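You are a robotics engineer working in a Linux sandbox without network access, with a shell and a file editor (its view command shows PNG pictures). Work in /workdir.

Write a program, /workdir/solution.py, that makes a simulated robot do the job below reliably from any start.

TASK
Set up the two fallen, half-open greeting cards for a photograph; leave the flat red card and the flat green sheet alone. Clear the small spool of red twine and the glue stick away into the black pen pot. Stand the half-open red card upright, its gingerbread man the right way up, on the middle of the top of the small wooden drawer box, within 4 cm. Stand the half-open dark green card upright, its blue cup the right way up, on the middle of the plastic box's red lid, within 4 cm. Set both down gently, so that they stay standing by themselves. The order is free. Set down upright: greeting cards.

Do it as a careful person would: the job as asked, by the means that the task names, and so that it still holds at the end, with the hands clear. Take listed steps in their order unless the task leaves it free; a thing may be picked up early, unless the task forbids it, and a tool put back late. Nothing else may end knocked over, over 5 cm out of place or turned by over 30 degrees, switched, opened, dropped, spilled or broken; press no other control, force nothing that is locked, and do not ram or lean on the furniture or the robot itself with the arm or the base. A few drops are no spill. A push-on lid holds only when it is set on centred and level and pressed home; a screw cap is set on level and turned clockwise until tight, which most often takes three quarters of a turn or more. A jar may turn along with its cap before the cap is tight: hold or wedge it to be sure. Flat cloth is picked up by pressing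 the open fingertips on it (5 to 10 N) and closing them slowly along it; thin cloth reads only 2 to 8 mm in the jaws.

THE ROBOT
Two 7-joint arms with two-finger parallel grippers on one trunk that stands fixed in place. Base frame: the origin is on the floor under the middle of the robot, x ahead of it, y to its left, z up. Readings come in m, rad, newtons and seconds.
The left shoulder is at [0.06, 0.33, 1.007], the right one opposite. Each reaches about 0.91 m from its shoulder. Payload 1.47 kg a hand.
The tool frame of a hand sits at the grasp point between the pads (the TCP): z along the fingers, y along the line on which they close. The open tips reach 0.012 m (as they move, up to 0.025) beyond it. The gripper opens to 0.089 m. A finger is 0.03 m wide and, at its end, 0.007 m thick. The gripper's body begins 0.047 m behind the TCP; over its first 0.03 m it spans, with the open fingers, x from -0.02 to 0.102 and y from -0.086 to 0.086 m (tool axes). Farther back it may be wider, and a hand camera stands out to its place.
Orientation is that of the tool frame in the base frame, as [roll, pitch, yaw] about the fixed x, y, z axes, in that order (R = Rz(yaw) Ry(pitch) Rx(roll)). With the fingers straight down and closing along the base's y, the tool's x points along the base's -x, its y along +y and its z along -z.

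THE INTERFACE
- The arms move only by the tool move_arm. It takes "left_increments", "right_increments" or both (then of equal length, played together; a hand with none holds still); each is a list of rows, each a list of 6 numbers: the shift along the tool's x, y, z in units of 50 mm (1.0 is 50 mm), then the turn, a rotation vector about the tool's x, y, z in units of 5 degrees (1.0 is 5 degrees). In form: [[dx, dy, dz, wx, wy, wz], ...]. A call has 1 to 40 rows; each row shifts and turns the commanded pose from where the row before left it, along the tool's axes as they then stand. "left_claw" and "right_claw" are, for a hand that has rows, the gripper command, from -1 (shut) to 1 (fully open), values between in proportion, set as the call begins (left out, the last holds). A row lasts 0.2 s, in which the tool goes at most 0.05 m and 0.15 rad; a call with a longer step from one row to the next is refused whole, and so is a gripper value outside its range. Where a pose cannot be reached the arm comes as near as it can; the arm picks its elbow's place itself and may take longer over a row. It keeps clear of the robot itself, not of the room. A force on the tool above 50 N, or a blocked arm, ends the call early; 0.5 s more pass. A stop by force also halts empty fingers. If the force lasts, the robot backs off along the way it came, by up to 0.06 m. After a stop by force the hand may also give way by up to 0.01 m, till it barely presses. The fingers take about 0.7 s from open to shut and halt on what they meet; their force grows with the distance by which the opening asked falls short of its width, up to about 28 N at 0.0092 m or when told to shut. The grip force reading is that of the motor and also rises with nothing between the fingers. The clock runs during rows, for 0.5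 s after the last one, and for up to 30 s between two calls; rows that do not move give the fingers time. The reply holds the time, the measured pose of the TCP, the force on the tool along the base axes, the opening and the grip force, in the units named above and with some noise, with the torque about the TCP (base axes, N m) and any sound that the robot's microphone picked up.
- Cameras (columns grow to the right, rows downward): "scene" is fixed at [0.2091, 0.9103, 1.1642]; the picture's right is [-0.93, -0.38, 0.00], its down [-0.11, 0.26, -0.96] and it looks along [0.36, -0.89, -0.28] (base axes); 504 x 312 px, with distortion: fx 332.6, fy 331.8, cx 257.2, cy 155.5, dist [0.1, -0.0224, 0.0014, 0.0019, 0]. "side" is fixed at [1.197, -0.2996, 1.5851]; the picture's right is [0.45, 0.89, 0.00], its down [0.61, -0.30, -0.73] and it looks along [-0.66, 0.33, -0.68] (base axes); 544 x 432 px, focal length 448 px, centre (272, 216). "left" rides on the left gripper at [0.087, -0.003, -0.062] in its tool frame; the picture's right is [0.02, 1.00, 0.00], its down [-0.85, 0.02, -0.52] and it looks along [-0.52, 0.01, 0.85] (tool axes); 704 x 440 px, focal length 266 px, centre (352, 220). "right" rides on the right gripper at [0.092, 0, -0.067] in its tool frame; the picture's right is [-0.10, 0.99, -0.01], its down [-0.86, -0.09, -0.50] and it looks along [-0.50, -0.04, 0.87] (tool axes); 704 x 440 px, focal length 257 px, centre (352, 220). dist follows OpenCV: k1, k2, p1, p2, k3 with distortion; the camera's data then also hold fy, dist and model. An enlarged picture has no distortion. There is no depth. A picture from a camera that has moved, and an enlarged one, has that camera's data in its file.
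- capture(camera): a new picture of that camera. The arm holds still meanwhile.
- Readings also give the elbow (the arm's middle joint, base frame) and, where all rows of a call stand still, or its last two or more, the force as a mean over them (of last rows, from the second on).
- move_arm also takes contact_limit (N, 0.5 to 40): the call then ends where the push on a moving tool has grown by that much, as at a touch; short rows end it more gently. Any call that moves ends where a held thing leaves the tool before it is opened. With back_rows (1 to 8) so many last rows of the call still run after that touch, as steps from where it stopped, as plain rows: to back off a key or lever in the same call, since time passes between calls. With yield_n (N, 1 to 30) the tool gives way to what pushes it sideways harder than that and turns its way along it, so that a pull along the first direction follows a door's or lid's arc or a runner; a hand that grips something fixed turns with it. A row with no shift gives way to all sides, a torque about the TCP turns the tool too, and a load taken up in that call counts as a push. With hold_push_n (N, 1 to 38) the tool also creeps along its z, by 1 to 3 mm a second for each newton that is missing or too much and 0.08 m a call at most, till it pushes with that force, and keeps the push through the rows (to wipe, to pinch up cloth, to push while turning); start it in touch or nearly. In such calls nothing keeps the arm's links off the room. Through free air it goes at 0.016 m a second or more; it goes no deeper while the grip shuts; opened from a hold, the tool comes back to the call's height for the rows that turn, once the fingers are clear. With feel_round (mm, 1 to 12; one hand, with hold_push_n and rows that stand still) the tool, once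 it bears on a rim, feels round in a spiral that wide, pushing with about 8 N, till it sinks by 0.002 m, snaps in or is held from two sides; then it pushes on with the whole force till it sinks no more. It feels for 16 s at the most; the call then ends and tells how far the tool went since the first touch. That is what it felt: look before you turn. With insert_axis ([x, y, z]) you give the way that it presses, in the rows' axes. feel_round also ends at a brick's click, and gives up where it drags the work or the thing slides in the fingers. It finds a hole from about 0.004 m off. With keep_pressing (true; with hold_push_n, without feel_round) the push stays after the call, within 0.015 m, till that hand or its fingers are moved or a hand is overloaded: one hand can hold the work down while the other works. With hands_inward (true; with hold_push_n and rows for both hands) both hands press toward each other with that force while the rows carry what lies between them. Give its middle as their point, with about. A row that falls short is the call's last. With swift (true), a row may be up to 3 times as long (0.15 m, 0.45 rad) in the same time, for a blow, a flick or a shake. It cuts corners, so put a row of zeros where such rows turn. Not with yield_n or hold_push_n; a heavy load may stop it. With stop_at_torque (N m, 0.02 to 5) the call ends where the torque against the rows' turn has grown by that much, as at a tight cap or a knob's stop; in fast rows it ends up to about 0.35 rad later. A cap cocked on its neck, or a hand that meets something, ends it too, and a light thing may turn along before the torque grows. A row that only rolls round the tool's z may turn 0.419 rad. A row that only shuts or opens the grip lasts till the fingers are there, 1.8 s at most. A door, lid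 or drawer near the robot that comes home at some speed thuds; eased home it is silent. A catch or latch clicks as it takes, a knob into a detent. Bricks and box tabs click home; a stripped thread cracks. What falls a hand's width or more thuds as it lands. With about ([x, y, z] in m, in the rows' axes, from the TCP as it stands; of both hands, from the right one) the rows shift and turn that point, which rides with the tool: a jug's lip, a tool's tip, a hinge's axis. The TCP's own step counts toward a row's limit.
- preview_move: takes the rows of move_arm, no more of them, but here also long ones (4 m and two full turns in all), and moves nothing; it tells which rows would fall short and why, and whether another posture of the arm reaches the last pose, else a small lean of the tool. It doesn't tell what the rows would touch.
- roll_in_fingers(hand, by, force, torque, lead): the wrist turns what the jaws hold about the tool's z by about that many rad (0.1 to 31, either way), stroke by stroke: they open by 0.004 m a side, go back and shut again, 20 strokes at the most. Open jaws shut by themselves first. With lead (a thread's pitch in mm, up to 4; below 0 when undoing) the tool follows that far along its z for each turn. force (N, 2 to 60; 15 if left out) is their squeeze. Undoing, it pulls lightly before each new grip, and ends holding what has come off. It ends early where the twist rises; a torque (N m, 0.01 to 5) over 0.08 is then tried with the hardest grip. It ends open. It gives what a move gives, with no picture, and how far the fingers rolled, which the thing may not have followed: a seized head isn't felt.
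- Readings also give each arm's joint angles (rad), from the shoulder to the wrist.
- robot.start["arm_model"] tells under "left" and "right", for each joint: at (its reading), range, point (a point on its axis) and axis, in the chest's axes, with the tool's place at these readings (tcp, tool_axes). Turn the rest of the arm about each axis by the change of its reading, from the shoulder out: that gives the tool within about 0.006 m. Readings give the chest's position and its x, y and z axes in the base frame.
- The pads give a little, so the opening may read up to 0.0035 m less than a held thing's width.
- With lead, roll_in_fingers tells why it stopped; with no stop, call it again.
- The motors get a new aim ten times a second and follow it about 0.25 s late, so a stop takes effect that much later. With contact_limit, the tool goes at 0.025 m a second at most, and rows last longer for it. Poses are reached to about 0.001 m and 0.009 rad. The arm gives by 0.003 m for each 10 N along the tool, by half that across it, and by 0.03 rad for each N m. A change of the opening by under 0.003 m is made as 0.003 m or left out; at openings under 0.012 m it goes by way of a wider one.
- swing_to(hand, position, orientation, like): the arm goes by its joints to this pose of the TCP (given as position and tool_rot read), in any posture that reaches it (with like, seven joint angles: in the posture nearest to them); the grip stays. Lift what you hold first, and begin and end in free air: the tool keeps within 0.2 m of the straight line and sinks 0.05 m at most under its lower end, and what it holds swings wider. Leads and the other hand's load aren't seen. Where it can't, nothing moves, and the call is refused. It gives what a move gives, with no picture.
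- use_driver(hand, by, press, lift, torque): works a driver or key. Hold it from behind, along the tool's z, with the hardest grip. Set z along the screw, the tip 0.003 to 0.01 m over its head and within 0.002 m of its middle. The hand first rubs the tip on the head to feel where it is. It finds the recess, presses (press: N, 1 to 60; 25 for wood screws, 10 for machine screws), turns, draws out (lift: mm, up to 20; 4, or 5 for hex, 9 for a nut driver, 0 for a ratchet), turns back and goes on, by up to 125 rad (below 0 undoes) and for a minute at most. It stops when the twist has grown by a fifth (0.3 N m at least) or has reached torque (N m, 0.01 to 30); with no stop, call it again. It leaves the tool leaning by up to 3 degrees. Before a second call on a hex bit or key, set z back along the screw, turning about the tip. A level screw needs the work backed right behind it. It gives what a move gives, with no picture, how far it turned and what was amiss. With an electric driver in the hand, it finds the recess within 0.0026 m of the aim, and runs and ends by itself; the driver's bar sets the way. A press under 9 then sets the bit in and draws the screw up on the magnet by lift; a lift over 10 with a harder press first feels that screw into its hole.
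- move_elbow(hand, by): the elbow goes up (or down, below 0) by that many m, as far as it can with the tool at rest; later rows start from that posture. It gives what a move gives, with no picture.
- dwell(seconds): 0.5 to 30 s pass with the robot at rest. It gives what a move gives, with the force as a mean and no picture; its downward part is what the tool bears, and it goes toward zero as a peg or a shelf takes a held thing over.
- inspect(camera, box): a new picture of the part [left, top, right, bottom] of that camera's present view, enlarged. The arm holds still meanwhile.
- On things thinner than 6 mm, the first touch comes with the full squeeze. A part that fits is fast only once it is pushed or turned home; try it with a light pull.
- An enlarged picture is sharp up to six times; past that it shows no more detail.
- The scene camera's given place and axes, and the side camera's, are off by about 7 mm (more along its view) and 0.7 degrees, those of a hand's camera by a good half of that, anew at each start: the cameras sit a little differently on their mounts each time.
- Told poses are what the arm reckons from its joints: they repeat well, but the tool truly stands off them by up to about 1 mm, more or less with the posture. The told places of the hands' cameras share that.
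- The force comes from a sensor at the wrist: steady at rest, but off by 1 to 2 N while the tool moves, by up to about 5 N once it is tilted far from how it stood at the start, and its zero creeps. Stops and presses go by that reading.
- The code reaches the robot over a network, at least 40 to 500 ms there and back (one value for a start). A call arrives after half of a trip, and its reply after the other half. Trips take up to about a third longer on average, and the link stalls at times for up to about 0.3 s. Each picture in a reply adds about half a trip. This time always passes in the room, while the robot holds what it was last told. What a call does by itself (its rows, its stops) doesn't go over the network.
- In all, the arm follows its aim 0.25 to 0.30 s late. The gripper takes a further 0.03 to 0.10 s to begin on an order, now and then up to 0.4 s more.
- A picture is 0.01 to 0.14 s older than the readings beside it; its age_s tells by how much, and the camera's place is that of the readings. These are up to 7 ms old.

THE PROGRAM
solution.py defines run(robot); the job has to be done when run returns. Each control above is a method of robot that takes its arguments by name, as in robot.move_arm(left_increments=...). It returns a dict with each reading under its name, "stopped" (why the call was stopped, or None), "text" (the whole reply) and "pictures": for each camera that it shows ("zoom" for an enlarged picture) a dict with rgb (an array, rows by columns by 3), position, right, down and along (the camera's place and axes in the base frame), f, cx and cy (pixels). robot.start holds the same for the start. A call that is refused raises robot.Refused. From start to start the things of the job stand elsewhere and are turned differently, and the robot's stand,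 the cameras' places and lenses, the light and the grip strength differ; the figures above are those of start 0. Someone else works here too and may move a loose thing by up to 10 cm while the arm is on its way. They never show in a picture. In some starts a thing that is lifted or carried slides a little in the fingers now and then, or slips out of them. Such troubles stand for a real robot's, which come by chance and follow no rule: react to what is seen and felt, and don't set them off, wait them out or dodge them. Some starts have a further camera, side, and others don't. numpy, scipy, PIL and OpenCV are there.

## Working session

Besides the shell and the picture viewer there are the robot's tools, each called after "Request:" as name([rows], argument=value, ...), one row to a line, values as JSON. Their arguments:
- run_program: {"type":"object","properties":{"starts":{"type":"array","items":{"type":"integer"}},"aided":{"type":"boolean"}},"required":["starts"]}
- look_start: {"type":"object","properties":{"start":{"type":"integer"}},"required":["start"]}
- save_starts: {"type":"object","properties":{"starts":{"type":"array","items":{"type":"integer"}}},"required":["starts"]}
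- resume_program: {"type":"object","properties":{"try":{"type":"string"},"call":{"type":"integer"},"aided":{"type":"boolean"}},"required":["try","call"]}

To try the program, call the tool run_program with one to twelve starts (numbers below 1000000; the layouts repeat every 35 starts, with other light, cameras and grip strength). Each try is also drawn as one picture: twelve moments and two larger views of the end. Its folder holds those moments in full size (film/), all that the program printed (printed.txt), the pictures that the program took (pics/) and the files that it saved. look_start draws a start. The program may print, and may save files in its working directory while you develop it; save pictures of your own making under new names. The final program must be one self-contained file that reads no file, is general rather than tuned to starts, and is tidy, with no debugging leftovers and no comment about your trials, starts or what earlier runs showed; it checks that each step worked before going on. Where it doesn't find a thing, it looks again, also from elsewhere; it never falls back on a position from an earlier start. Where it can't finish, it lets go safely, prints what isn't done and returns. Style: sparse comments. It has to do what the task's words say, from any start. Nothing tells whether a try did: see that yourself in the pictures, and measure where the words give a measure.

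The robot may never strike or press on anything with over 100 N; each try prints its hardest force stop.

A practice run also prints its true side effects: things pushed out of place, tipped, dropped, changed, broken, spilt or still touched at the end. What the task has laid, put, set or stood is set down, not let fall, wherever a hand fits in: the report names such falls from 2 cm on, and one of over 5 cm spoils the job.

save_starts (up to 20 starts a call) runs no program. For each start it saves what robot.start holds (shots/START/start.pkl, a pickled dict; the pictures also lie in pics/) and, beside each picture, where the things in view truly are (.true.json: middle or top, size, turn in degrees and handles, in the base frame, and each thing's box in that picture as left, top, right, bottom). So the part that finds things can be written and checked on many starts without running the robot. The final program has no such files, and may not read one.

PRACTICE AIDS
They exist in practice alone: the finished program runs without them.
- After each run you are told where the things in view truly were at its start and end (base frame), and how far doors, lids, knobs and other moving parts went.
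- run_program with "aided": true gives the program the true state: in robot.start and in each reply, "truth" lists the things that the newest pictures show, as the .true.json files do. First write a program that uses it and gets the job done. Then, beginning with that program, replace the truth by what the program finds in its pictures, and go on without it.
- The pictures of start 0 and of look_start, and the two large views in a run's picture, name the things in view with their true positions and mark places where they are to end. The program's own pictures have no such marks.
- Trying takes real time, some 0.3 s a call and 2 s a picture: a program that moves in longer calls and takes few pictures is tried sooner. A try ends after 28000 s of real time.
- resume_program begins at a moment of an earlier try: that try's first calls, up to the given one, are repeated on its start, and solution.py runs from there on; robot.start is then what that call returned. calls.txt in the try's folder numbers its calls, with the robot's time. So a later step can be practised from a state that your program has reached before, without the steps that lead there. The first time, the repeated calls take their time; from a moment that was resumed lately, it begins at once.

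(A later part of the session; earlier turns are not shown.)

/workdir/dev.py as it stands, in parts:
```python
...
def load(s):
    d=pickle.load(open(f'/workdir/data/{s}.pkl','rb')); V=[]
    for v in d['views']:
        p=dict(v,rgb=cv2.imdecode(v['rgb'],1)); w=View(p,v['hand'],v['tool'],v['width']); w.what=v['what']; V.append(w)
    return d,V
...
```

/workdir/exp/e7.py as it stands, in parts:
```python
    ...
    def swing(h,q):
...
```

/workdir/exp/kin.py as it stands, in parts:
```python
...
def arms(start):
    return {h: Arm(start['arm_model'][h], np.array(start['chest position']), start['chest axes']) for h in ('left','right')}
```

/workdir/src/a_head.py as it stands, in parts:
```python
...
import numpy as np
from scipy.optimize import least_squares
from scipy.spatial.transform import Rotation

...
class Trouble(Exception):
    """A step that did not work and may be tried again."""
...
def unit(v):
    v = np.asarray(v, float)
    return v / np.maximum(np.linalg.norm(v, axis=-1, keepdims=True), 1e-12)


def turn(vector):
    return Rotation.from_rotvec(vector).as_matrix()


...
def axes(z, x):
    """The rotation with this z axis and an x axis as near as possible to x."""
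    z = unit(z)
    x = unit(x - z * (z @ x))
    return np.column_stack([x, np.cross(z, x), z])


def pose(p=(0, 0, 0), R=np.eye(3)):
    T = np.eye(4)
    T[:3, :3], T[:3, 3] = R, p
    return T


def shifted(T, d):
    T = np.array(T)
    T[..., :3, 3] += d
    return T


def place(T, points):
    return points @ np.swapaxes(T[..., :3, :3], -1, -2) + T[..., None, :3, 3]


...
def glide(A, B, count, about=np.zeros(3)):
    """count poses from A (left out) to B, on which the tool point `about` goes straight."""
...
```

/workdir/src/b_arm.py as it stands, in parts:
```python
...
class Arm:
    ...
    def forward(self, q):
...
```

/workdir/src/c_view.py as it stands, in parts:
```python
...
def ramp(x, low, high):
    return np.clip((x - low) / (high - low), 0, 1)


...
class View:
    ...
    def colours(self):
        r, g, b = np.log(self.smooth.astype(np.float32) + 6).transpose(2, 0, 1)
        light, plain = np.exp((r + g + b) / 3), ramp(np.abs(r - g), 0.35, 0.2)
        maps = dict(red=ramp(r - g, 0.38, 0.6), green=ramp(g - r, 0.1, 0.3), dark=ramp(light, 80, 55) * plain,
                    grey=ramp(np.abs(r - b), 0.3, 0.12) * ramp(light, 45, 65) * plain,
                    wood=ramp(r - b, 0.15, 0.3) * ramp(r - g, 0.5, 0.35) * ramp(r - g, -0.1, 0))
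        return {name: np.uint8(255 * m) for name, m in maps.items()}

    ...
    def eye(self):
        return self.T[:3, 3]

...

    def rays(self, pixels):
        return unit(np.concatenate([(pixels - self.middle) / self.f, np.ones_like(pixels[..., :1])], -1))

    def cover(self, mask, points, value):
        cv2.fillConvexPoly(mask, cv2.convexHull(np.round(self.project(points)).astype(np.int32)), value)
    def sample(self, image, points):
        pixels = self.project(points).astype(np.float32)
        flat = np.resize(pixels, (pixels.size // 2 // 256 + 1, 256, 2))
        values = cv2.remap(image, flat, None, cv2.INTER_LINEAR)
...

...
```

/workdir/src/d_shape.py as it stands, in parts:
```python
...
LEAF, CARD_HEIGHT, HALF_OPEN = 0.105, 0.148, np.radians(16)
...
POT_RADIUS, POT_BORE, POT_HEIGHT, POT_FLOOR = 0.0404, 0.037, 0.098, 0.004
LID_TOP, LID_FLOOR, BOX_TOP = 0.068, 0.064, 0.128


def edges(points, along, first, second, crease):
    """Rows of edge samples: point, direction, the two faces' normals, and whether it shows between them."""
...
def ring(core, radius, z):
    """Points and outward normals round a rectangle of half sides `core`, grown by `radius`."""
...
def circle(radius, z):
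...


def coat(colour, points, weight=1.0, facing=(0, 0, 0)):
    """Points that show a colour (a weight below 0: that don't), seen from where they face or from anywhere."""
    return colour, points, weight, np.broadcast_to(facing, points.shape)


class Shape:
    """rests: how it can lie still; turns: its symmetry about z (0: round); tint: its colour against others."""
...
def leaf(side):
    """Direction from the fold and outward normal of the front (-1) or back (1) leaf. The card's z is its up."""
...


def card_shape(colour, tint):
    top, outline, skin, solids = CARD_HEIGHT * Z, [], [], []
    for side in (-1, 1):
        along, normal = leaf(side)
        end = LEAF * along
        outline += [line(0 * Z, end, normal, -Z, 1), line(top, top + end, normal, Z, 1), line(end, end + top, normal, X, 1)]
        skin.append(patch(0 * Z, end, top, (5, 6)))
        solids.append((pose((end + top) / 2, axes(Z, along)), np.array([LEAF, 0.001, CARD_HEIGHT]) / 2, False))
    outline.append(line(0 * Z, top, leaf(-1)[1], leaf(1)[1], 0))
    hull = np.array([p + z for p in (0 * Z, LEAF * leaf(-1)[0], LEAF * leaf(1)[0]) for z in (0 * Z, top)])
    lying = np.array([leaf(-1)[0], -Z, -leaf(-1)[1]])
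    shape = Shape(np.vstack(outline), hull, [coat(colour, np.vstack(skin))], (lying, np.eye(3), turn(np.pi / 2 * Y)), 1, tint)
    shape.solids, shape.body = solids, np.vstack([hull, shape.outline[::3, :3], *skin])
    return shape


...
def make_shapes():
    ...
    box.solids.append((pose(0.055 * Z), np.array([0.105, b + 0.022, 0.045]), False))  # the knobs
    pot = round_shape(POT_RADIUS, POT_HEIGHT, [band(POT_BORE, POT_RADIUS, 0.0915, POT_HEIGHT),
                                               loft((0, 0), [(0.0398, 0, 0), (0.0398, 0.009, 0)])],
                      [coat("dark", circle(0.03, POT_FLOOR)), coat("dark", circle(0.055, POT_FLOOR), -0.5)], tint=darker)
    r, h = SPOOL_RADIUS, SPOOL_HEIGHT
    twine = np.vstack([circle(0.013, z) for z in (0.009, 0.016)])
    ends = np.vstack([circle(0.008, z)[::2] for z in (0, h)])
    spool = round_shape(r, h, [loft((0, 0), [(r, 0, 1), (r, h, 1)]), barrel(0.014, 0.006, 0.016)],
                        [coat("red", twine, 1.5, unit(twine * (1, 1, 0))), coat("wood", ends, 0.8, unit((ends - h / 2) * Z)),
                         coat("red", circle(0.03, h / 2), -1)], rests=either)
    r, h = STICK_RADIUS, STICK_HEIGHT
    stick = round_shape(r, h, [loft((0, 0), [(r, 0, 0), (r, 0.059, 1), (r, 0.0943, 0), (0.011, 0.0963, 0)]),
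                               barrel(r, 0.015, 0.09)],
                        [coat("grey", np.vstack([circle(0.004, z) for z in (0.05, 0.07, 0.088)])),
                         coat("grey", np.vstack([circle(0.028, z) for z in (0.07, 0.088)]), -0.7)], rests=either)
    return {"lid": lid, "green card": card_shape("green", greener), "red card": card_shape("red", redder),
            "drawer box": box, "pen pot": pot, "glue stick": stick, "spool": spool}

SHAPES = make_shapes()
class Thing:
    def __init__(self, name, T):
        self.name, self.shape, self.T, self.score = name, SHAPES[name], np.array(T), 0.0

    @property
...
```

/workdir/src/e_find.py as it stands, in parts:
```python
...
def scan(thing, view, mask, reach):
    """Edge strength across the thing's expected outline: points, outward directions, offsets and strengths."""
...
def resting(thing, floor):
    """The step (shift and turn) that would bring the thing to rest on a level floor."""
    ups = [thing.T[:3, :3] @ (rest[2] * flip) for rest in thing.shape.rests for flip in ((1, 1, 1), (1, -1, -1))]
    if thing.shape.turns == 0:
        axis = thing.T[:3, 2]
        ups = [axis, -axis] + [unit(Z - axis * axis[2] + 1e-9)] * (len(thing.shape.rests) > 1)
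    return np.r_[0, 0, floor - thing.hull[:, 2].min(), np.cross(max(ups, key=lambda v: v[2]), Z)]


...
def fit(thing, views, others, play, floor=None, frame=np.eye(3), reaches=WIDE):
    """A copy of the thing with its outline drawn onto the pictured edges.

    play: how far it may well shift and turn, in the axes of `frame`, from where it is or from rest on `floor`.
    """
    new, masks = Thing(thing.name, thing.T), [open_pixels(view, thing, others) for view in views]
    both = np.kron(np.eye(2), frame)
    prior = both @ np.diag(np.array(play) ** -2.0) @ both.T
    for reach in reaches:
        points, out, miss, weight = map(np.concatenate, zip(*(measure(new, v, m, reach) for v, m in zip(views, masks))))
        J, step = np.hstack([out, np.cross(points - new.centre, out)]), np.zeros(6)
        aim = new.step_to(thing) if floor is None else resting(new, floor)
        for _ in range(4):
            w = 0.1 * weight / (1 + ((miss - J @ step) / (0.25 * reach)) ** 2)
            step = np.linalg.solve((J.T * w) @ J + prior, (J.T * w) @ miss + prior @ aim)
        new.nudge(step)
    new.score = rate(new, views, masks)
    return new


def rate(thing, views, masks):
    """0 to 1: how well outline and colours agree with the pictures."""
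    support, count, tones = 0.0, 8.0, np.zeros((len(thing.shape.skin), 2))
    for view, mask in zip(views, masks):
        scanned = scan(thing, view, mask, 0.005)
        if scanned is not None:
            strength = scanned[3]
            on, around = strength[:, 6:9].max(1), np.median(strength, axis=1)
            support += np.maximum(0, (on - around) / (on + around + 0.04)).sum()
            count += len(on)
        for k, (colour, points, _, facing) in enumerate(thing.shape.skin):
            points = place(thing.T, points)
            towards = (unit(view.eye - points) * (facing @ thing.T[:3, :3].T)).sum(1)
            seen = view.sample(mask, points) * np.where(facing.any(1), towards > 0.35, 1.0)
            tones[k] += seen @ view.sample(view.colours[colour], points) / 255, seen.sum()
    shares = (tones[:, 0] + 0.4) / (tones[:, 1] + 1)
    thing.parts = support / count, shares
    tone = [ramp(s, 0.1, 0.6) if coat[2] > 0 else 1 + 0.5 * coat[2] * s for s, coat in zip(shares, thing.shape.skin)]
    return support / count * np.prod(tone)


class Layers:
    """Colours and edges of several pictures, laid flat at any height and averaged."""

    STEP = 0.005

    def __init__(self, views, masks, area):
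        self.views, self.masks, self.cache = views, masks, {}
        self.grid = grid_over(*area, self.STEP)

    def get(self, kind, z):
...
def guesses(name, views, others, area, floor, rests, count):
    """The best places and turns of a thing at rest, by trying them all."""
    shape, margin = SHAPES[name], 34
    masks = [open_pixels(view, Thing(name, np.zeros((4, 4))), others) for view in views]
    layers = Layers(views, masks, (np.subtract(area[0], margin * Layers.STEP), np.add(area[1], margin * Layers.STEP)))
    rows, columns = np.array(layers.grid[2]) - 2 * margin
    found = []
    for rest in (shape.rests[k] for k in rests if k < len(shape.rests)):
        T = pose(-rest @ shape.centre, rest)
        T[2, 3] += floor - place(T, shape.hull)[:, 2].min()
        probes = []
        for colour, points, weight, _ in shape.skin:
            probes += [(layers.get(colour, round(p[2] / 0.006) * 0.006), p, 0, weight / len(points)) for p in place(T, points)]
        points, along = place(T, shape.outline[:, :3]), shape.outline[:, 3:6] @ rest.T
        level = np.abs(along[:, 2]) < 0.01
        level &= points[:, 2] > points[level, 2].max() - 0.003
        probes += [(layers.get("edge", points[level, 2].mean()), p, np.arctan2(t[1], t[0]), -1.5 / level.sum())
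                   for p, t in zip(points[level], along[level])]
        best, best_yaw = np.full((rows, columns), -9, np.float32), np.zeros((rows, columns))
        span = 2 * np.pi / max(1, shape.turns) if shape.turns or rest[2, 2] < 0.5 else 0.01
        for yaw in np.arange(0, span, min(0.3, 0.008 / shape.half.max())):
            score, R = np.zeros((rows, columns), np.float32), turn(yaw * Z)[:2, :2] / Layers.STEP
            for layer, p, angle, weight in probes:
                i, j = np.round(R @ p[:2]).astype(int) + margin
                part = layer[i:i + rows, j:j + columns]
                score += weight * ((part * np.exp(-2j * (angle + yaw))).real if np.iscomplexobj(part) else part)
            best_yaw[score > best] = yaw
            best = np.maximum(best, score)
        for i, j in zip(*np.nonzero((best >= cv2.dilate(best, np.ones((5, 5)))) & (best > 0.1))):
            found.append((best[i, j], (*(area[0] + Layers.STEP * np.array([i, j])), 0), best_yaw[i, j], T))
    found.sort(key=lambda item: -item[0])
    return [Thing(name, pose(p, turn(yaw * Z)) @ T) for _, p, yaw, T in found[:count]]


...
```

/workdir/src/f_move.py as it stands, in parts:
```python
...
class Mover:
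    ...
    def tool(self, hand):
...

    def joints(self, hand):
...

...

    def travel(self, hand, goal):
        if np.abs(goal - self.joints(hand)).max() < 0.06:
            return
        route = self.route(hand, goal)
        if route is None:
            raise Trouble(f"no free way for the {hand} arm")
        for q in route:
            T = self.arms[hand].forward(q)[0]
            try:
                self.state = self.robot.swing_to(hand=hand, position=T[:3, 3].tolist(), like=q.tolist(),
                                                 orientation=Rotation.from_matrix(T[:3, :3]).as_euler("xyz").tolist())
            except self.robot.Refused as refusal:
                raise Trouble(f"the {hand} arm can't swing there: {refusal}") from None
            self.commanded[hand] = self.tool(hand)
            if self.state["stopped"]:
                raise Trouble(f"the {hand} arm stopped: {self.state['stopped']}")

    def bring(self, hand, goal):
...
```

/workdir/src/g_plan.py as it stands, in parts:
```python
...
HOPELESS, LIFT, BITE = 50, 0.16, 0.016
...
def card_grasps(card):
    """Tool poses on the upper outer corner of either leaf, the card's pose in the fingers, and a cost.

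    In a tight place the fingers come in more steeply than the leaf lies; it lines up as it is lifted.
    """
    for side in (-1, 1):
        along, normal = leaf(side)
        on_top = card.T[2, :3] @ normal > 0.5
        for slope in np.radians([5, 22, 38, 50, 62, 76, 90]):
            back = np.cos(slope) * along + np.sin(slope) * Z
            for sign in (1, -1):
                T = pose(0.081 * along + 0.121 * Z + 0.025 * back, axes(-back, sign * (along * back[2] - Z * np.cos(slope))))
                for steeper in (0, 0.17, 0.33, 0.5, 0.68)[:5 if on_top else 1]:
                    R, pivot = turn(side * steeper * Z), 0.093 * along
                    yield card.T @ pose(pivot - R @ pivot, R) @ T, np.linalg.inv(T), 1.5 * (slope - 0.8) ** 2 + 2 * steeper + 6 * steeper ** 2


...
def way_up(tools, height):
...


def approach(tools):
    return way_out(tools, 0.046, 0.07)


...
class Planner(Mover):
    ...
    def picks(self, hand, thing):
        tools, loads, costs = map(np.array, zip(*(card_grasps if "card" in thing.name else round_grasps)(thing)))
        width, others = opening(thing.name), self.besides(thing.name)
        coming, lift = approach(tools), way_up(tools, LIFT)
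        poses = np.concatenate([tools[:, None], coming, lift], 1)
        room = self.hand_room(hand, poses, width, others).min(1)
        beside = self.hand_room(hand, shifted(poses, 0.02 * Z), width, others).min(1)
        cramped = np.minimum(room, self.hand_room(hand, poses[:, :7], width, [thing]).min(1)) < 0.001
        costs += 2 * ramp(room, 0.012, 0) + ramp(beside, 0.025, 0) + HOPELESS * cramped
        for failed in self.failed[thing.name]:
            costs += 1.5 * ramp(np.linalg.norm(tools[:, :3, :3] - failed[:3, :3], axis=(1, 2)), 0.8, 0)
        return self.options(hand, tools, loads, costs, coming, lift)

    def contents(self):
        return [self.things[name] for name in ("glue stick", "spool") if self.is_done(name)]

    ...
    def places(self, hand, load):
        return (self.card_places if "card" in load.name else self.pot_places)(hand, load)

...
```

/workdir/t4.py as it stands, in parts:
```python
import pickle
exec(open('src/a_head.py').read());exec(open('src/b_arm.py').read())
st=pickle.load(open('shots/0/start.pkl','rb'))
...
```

View /workdir/v/a.png

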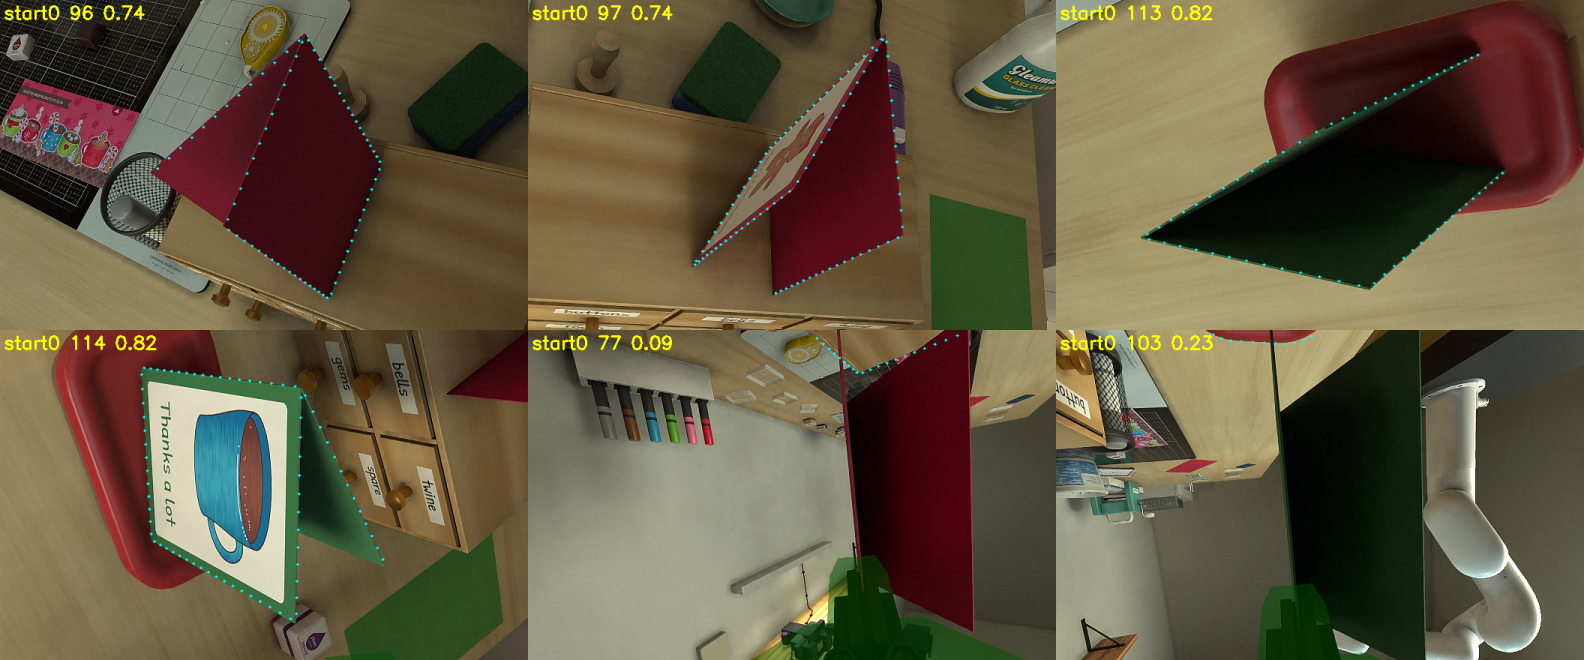

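```bash
cd /workdir && cp -r src src_v1 && python - <<'EOF'
import re
def sub(f,a,b,n=1):
    s=open(f).read(); assert s.count(a)>=1,(f,a); assert n==0 or s.count(a)==n,(f,a,s.count(a)); open(f,'w').write(s.replace(a,b))
sub('src/a_head.py','from scipy.optimize import least_squares\n','')
sub('src/c_view.py','''    def rays(self, pixels):
        return unit(np.concatenate([(pixels - self.middle) / self.f, np.ones_like(pixels[..., :1])], -1))

''','')
s=open('src/b_arm.py').read().rstrip('\n')+'\n'; open('src/b_arm.py','w').write('\n\n'+s)

# shapes
sub('src/d_shape.py','''LID_TOP, LID_FLOOR, BOX_TOP = 0.068, 0.064, 0.128
''','''LID_TOP, LID_FLOOR, BOX_TOP = 0.068, 0.064, 0.128
CARDS, SMALL = ("red card", "green card"), ("glue stick", "spool")
FLIP = pose(CARD_HEIGHT * Z, turn(np.pi * X))  # a card's front and back swapped, and so its top and bottom
''')
sub('src/d_shape.py','''def coat(colour, points, weight=1.0, facing=(0, 0, 0)):
    """Points that show a colour (a weight below 0: that don't), seen from where they face or from anywhere."""
    return colour, points, weight, np.broadcast_to(facing, points.shape)
''','''def coat(colour, points, weight=1.0, facing=(0, 0, 0), least=-0.15):
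    """Points that show a colour (a weight below 0: that don't) to an eye that they face at least so much."""
    return colour, points, weight, np.broadcast_to(facing, points.shape), least
''')
sub('src/d_shape.py','''    lying = np.array([leaf(-1)[0], -Z, -leaf(-1)[1]])
    shape = Shape(np.vstack(outline), hull, [coat(colour, np.vstack(skin))], (lying, np.eye(3), turn(np.pi / 2 * Y)), 1, tint)
    shape.solids, shape.body = solids, np.vstack([hull, shape.outline[::3, :3], *skin])
''','''    (along, front), plain, middle = leaf(-1), np.vstack(skin), np.array([LEAF, CARD_HEIGHT]) / 2
    border, panel = ((ring(middle - inset, 0, 0)[0][::2, :2] + middle) @ [along, Z] for inset in (0.003, 0.013))
    coats = [coat(colour, np.vstack([plain, border]), 1, [-front] * len(plain) + [front] * len(border)),
             coat(colour, panel, -1.2, front, 0.25)]
    lying = np.array([along, -Z, -front])
    shape = Shape(np.vstack(outline), hull, coats, (lying, lying @ FLIP[:3, :3], np.eye(3), turn(np.pi / 2 * Y)), 1, tint)
    shape.solids, shape.body = solids, np.vstack([hull, shape.outline[::3, :3], plain])
''')
sub('src/d_shape.py','''[coat("red", twine, 1.5, unit(twine * (1, 1, 0))), coat("wood", ends, 0.8, unit((ends - h / 2) * Z)),
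                         coat("red", circle(0.03, h / 2), -1)], rests=either)''','''[coat("red", twine, 1.5, unit(twine * (1, 1, 0)), 0.35), coat("red", circle(0.03, h / 2), -1),
                         coat("wood", ends, 0.8, unit((ends - h / 2) * Z), 0.35)], rests=either)''')
sub('src/d_shape.py','''        self.name, self.shape, self.T, self.score = name, SHAPES[name], np.array(T), 0.0
''','''        self.name, self.shape, self.T = name, SHAPES[name], np.array(T)
        self.support = self.score = 0.0  # how well pictures bore out its outline, and outline and colours together
''')

# finding
sub('src/e_find.py','''    ups = [thing.T[:3, :3] @ (rest[2] * flip) for rest in thing.shape.rests for flip in ((1, 1, 1), (1, -1, -1))]
''','''    ups = [thing.T[:3, :3] @ (rest[2] * (1, flip, flip)) for rest in thing.shape.rests for flip in (1, -1)]
''')
sub('src/e_find.py','''    new.score = rate(new, views, masks)
''','''    new.support = outline_support(new, views, masks)
    new.score = new.support * colour_support(new, views, masks)
''')
s=open('src/e_find.py').read()
i,j=s.index('def rate('),s.index('class Layers')
s=s[:i]+'''def outline_support(thing, views, masks):
    support, count = 0.0, 8.0
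    for scanned in filter(None, (scan(thing, view, mask, 0.005) for view, mask in zip(views, masks))):
        on, around = scanned[3][:, 6:9].max(1), np.median(scanned[3], axis=1)
        support += np.maximum(0, (on - around) / (on + around + 0.04)).sum()
        count += len(on)
    return support / count


def colour_support(thing, views, masks):
    support = 1.0
    for colour, points, weight, facing, least in thing.shape.skin:
        points, facing, shown, count = place(thing.T, points), facing @ thing.T[:3, :3].T, 0.0, 1.0
        for view, mask in zip(views, masks):
            seen = view.sample(mask, points) * 1.0 * ((unit(view.eye - points) * facing).sum(1) > least)
            shown, count = shown + seen @ view.sample(view.colours[colour], points) / 255, count + seen.sum()
        support *= ramp((shown + 0.4) / count, 0.1, 0.6) if weight > 0 else 1 + 0.5 * weight * shown / count
    return support


'''+s[j:]
open('src/e_find.py','w').write(s)
sub('src/e_find.py','''    found = []
    for rest in (shape.rests[k] for k in rests if k < len(shape.rests)):
''','''    found = []
    for rest in rests:
''')
sub('src/e_find.py','''        for colour, points, weight, _ in shape.skin:
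            probes += [(layers.get(colour, round(p[2] / 0.006) * 0.006), p, 0, weight / len(points)) for p in place(T, points)]
''','''        for colour, points, weight, facing, _ in shape.skin:
            points = place(T, points[facing @ rest[2] > -0.3])
            probes += [(layers.get(colour, round(p[2] / 0.006) * 0.006), p, 0, weight / len(points)) for p in points]
''')
sub('src/e_find.py','''        for i, j in zip(*np.nonzero((best >= cv2.dilate(best, np.ones((5, 5)))) & (best > 0.1))):
            found.append((best[i, j], (*(area[0] + Layers.STEP * np.array([i, j])), 0), best_yaw[i, j], T))
    found.sort(key=lambda item: -item[0])
    return [Thing(name, pose(p, turn(yaw * Z)) @ T) for _, p, yaw, T in found[:count]]
''','''        peaks = np.argwhere((best >= cv2.dilate(best, np.ones((5, 5)))) & (best > 0.1))
        for i, j in peaks[np.argsort(-best[tuple(peaks.T)])[:count]]:
            where = pose(np.r_[area[0] + Layers.STEP * np.array([i, j]), 0], turn(best_yaw[i, j] * Z))
            found.append(Thing(name, where @ T))
    return found
''')
sub('src/e_find.py','"card" in thing.name','thing.name in CARDS')

# moving
sub('src/f_move.py','''        for q in route:
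            T = self.arms[hand].forward(q)[0]
            try:
                self.state = self.robot.swing_to(hand=hand, position=T[:3, 3].tolist(), like=q.tolist(),
                                                 orientation=Rotation.from_matrix(T[:3, :3]).as_euler("xyz").tolist())
            except self.robot.Refused as refusal:
                raise Trouble(f"the {hand} arm can't swing there: {refusal}") from None
            self.commanded[hand] = self.tool(hand)
            if self.state["stopped"]:
                raise Trouble(f"the {hand} arm stopped: {self.state['stopped']}")
''','''        for q in route:
            self.swing(hand, q)
''')
sub('src/f_move.py','''    def travel(self, hand, goal):
''','''    def swing(self, hand, q, splits=3):
        T = self.arms[hand].forward(q)[0]
        try:
            self.state = self.robot.swing_to(hand=hand, position=T[:3, 3].tolist(), like=q.tolist(),
                                             orientation=Rotation.from_matrix(T[:3, :3]).as_euler("xyz").tolist())
        except self.robot.Refused as refusal:
            if not splits:
                raise Trouble(f"the {hand} arm can't swing there: {refusal}") from None
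            self.swing(hand, (self.joints(hand) + q) / 2, splits - 1)
            self.swing(hand, q, splits - 1)
        self.commanded[hand] = self.tool(hand)
        if self.state["stopped"]:
            raise Trouble(f"the {hand} arm stopped: {self.state['stopped']}")

    def travel(self, hand, goal):
''')

# planning
sub('src/g_plan.py','''            for sign in (1, -1):
                T = pose(0.081 * along + 0.121 * Z + 0.025 * back, axes(-back, sign * (along * back[2] - Z * np.cos(slope))))
                for steeper in (0, 0.17, 0.33, 0.5, 0.68)[:5 if on_top else 1]:
                    R, pivot = turn(side * steeper * Z), 0.093 * along
                    yield card.T @ pose(pivot - R @ pivot, R) @ T, np.linalg.inv(T), 1.5 * (slope - 0.8) ** 2 + 2 * steeper + 6 * steeper ** 2
''','''            for camera_above in (True, False):
                x = (np.cos(slope) * Z - np.sin(slope) * along) * (1 if camera_above else -1)
                T = pose(0.081 * along + 0.121 * Z + 0.025 * back, axes(-back, x))
                for steeper in (0, 0.17, 0.33, 0.5, 0.68)[:5 if on_top else 1]:
                    R, pivot = turn(side * steeper * Z), 0.093 * along
                    cost = 1.5 * (slope - 0.8) ** 2 + 2 * steeper + 6 * steeper ** 2 + 2 * (not camera_above)
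                    yield card.T @ pose(pivot - R @ pivot, R) @ T, np.linalg.inv(T), cost
''')
sub('src/g_plan.py','''def approach(tools):
''','''def lift_off(tools, loads, thing):
    """Up from the grasp; a card that is gripped more steeply than it lies first swings about its fold."""
    free = shifted(tools, thing.T[:3, 3] - (tools @ loads)[..., :3, 3])
    return np.concatenate([glide(tools, free, 2), way_up(free, LIFT)], -3)


def approach(tools):
''')
sub('src/g_plan.py','coming, lift = approach(tools), way_up(tools, LIFT)','coming, lift = approach(tools), lift_off(tools, loads, thing)')
sub('src/g_plan.py','"card" in thing.name','thing.name in CARDS')
sub('src/g_plan.py','"card" in load.name','load.name in CARDS')
sub('src/g_plan.py','for name in ("glue stick", "spool") if','for name in SMALL if')
EOF
grep -n "fit \(spool\|glue\)" runs/016_start0/log.txt runs/016_start2/log.txt runs/016_start4/log.txt| cut -c1-170
```

```text
runs/016_start0/log.txt:49: 100.0   fit glue stick [22, 23] 0.39 step [1.5, -1.8, -1.4] [0.0, 0.0, 0.2] err [0.4, 0.1, 1.1] 0
runs/016_start0/log.txt:54: 105.2   fit spool [24, 25] 0.53 step [0.3, -0.5, -1.3] [-0.0, 0.0, -0.1] err [0.7, -0.5, 0.5] 0
runs/016_start0/log.txt:63: 113.1   fit glue stick [26] 0.54 step [0.2, -0.3, 0.0] [0.0, 0.0, -0.0] err [-0.1, 0.4, 1.7] 0
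runs/016_start0/log.txt:66: 117.2   fit glue stick [27] 0.62 step [-0.1, 0.1, 0.0] [0.0, -0.0, -0.0] err [-0.2, 0.5, 1.7] 0
runs/016_start0/log.txt:69: 120.2   fit glue stick [28] 0.63 step [0.1, 0.0, 0.0] [0.0, -0.0, 0.1] err [-0.1, 0.6, 1.7] 0
runs/016_start0/log.txt:74: 126.4   fit glue stick [29] 0.39 step [-0.2, -0.1, 0.2] [-0.2, 0.5, 0.0] err [-0.1, 0.6, 2.6] 0
runs/016_start0/log.txt:78: 129.0   fit glue stick [30] 0.04 step [0.1, -0.0, -0.1] [-0.1, -0.5, -0.0] err [1.2, 0.0, 1.0] 8
runs/016_start0/log.txt:90: 146.7   fit glue stick [32, 33] 0.53 step [-0.0, -0.6, 0.3] [0.0, 0.1, 0.0] err [0.2, 0.5, 0.7] 0
runs/016_start0/log.txt:97: 155.7   fit spool [34] 0.29 step [-0.7, 0.1, 0.0] [0.0, -0.0, -0.0] err [-0.2, 0.1, 0.3] 0
runs/016_start0/log.txt:100: 159.7   fit spool [35] 0.50 step [-0.1, 0.2, 0.0] [0.0, 0.0, -0.0] err [-0.3, 0.2, 0.3] 0
runs/016_start0/log.txt:103: 162.7   fit spool [36] 0.46 step [0.4, 0.1, 0.0] [0.0, -0.0, -0.0] err [0.1, 0.3, 0.3] 0
runs/016_start0/log.txt:108: 168.9   fit spool [37] 0.42 step [0.0, -0.0, 1.2] [0.0, -0.1, -0.0] err [-1.1, 0.9, 1.1] 0
runs/016_start0/log.txt:112: 171.3   fit spool [38] 0.35 step [-0.2, -0.1, -0.1] [-0.0, 0.1, 0.0] err [-1.4, 0.3, 0.7] 14
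runs/016_start0/log.txt:124: 191.8   fit spool [40, 41] 0.51 step [-2.2, 2.5, 0.1] [0.1, 0.1, -0.0] err [1.0, 0.8, 1.1] 0
runs/016_start2/log.txt:48:  95.2   fit glue stick [22, 23] 0.66 step [-0.2, -0.1, -0.2] [0.0, 0.0, 0.1] err [-0.7, -0.7, 0.5] 0
runs/016_start2/log.txt:53: 102.1   fit spool [24, 25] 0.55 step [0.2, 0.3, -0.1] [-0.0, -0.0, -0.1] err [-0.0, 0.6, 0.6] 0
runs/016_start2/log.txt:62: 110.8   fit glue stick [26] 0.49 step [0.1, -0.0, 0.0] [0.0, 0.0, -0.0] err [-0.3, -0.5, 0.5] 0
runs/016_start2/log.txt:65: 114.7   fit glue stick [27] 0.52 step [-0.2, -0.1, 0.0] [-0.0, -0.0, -0.0] err [-0.5, -0.6, 0.5] 0
runs/016_start2/log.txt:68: 117.7   fit glue stick [28] 0.57 step [-0.2, 0.1, -0.0] [0.0, -0.0, -0.0] err [-0.7, -0.5, 0.5] 0
runs/016_start2/log.txt:73: 123.6   fit glue stick [29] 0.46 step [-0.0, 0.1, -0.1] [0.3, 0.2, -0.0] err [-0.2, -0.2, 1.3] 0
runs/016_start2/log.txt:77: 126.7   fit glue stick [30] 0.25 step [-0.2, 0.0, -0.0] [-0.1, -0.4, 0.0] err [0.6, 0.4, 0.5] 8
runs/016_start2/log.txt:89: 144.3   fit glue stick [32, 33] 0.46 step [-4.8, 1.8, 0.2] [0.1, 0.2, -0.0] err [-0.3, 0.4, 0.2] 0
runs/016_start2/log.txt:96: 151.8   fit spool [34] 0.27 step [0.2, 0.1, -0.0] [0.0, -0.0, -0.0] err [-0.0, 0.7, 0.2] 0
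runs/016_start2/log.txt:99: 155.8   fit spool [35] 0.30 step [-0.3, 0.2, -0.0] [-0.0, -0.0, 0.0] err [-0.3, 0.9, 0.2] 0
runs/016_start2/log.txt:102: 158.7   fit spool [36] 0.43 step [0.1, -0.4, -0.0] [0.0, 0.0, -0.0] err [-0.2, 0.5, 0.2] 0
runs/016_start2/log.txt:107: 164.6   fit spool [37] 0.40 step [0.5, 0.2, -0.7] [-0.6, 1.1, -0.0] err [-0.1, 0.1, 0.1] 0
runs/016_start2/log.txt:111: 167.4   fit spool [38] 0.52 step [-0.1, 0.0, 0.2] [0.2, 0.8, 0.0] err [0.4, 0.5, 0.0] 14
runs/016_start2/log.txt:123: 184.8   fit spool [40, 41] 0.45 step [0.9, -0.4, 0.1] [-0.0, 0.1, 0.0] err [-0.2, 0.5, -0.4] 0
runs/016_start4/log.txt:49: 121.3   fit glue stick [22, 23] 0.64 step [2.3, 1.4, 0.7] [-0.0, -0.0, -0.2] err [1.9, 1.2, -0.6] 0
runs/016_start4/log.txt:54: 128.5   fit spool [24, 25] 0.48 step [-0.1, 0.5, 1.0] [-0.0, 0.0, 0.1] err [0.1, 0.0, -0.5] 0
runs/016_start4/log.txt:63: 135.9   fit glue stick [26] 0.47 step [-1.8, 0.1, 0.0] [-0.0, 0.0, -0.0] err [-1.7, -0.2, 0.6] 0
runs/016_start4/log.txt:66: 140.6   fit glue stick [27] 0.33 step [0.2, -0.4, 0.0] [-0.0, 0.0, -0.0] err [-1.5, -0.6, 0.6] 0
runs/016_start4/log.txt:69: 144.3   fit glue stick [28] 0.16 step [0.2, -0.1, 0.0] [0.0, 0.0, -0.0] err [-1.2, -0.7, 0.6] 0
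runs/016_start4/log.txt:76: 153.1   fit glue stick [29, 30] 0.46 step [1.3, 1.0, 0.1] [-0.0, -0.0, 0.4] err [-0.2, 0.4, 0.7] 0
runs/016_start4/log.txt:83: 160.2   fit glue stick [31] 0.42 step [-1.4, -0.8, 0.0] [-0.0, 0.0, -0.0] err [-1.6, -0.4, 0.7] 0
runs/016_start4/log.txt:86: 164.8   fit glue stick [32] 0.37 step [0.3, 0.1, -0.0] [-0.0, 0.0, -0.0] err [-1.3, -0.3, 0.7] 0
runs/016_start4/log.txt:89: 168.5   fit glue stick [33] 0.09 step [0.3, -0.0, 0.0] [0.0, 0.0, -0.0] err [-1.0, -0.4, 0.7] 0
runs/016_start4/log.txt:94: 175.7   fit glue stick [34] 0.24 step [-0.4, -0.7, 0.4] [-0.0, 0.0, 0.0] err [-1.9, -0.8, 0.3] 1
runs/016_start4/log.txt:98: 179.0   fit glue stick [35] 0.43 step [0.2, -0.3, -0.4] [0.2, 0.2, -0.0] err [1.9, -2.7, 0.8] 8
runs/016_start4/log.txt:110: 201.5   fit glue stick [37, 38] 0.45 step [0.7, 1.0, 0.5] [0.2, 0.3, 0.2] err [0.9, -2.2, -1.9] 0
runs/016_start4/log.txt:117: 210.2   fit spool [39] 0.26 step [0.9, -0.7, 0.0] [0.0, -0.0, -0.0] err [1.1, -1.6, -0.3] 0
runs/016_start4/log.txt:120: 214.8   fit spool [40] 0.06 step [0.1, -0.1, -0.0] [0.0, -0.0, 0.0] err [13.3, -63.7, -0.3] 0
runs/016_start4/log.txt:127: 222.7   fit spool [41, 42] 0.00 step [0.1, -0.1, -0.1] [-0.0, 0.0, 0.0] err [13.2, -63.7, -0.4] 0
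runs/016_start4/log.txt:136: 241.2   fit spool [46, 47] 0.54 step [0.6, -0.5, 0.9] [0.0, -0.0, -0.1] err [0.7, -0.7, -0.3] 0
runs/016_start4/log.txt:144: 247.6   fit spool [48] 0.32 step [-0.4, 1.0, 0.0] [-0.0, 0.0, -0.0] err [0.2, 0.4, -0.3] 0
runs/016_start4/log.txt:147: 252.1   fit spool [49] 0.34 step [0.2, -0.2, 0.0] [-0.0, 0.0, -0.0] err [0.5, 0.2, -0.3] 0
runs/016_start4/log.txt:150: 255.8   fit spool [50] 0.55 step [-0.3, 0.3, 0.0] [0.0, 0.0, 0.0] err [0.1, 0.5, -0.3] 0
runs/016_start4/log.txt:155: 263.1   fit spool [51] 0.59 step [0.5, -0.3, -0.4] [0.3, 0.6, 0.0] err [-1.1, -0.5, -0.6] 0
runs/016_start4/log.txt:159: 266.3   fit spool [52] 0.51 step [-0.1, 0.0, 0.2] [0.1, 0.9, 0.0] err [-0.7, -0.7, -0.6] 14
runs/016_start4/log.txt:171: 288.4   fit spool [54, 55] 0.23 step [0.3, 0.4, 0.0] [-0.5, -0.5, 0.0] err [11.8, -4.5, -2.9] 0
runs/016_start4/log.txt:180: 304.1   fit spool [59, 60] 0.44 step [-0.1, 1.8, 0.4] [-0.1, -0.1, 0.0] err [0.4, -0.6, -2.3] 0
```

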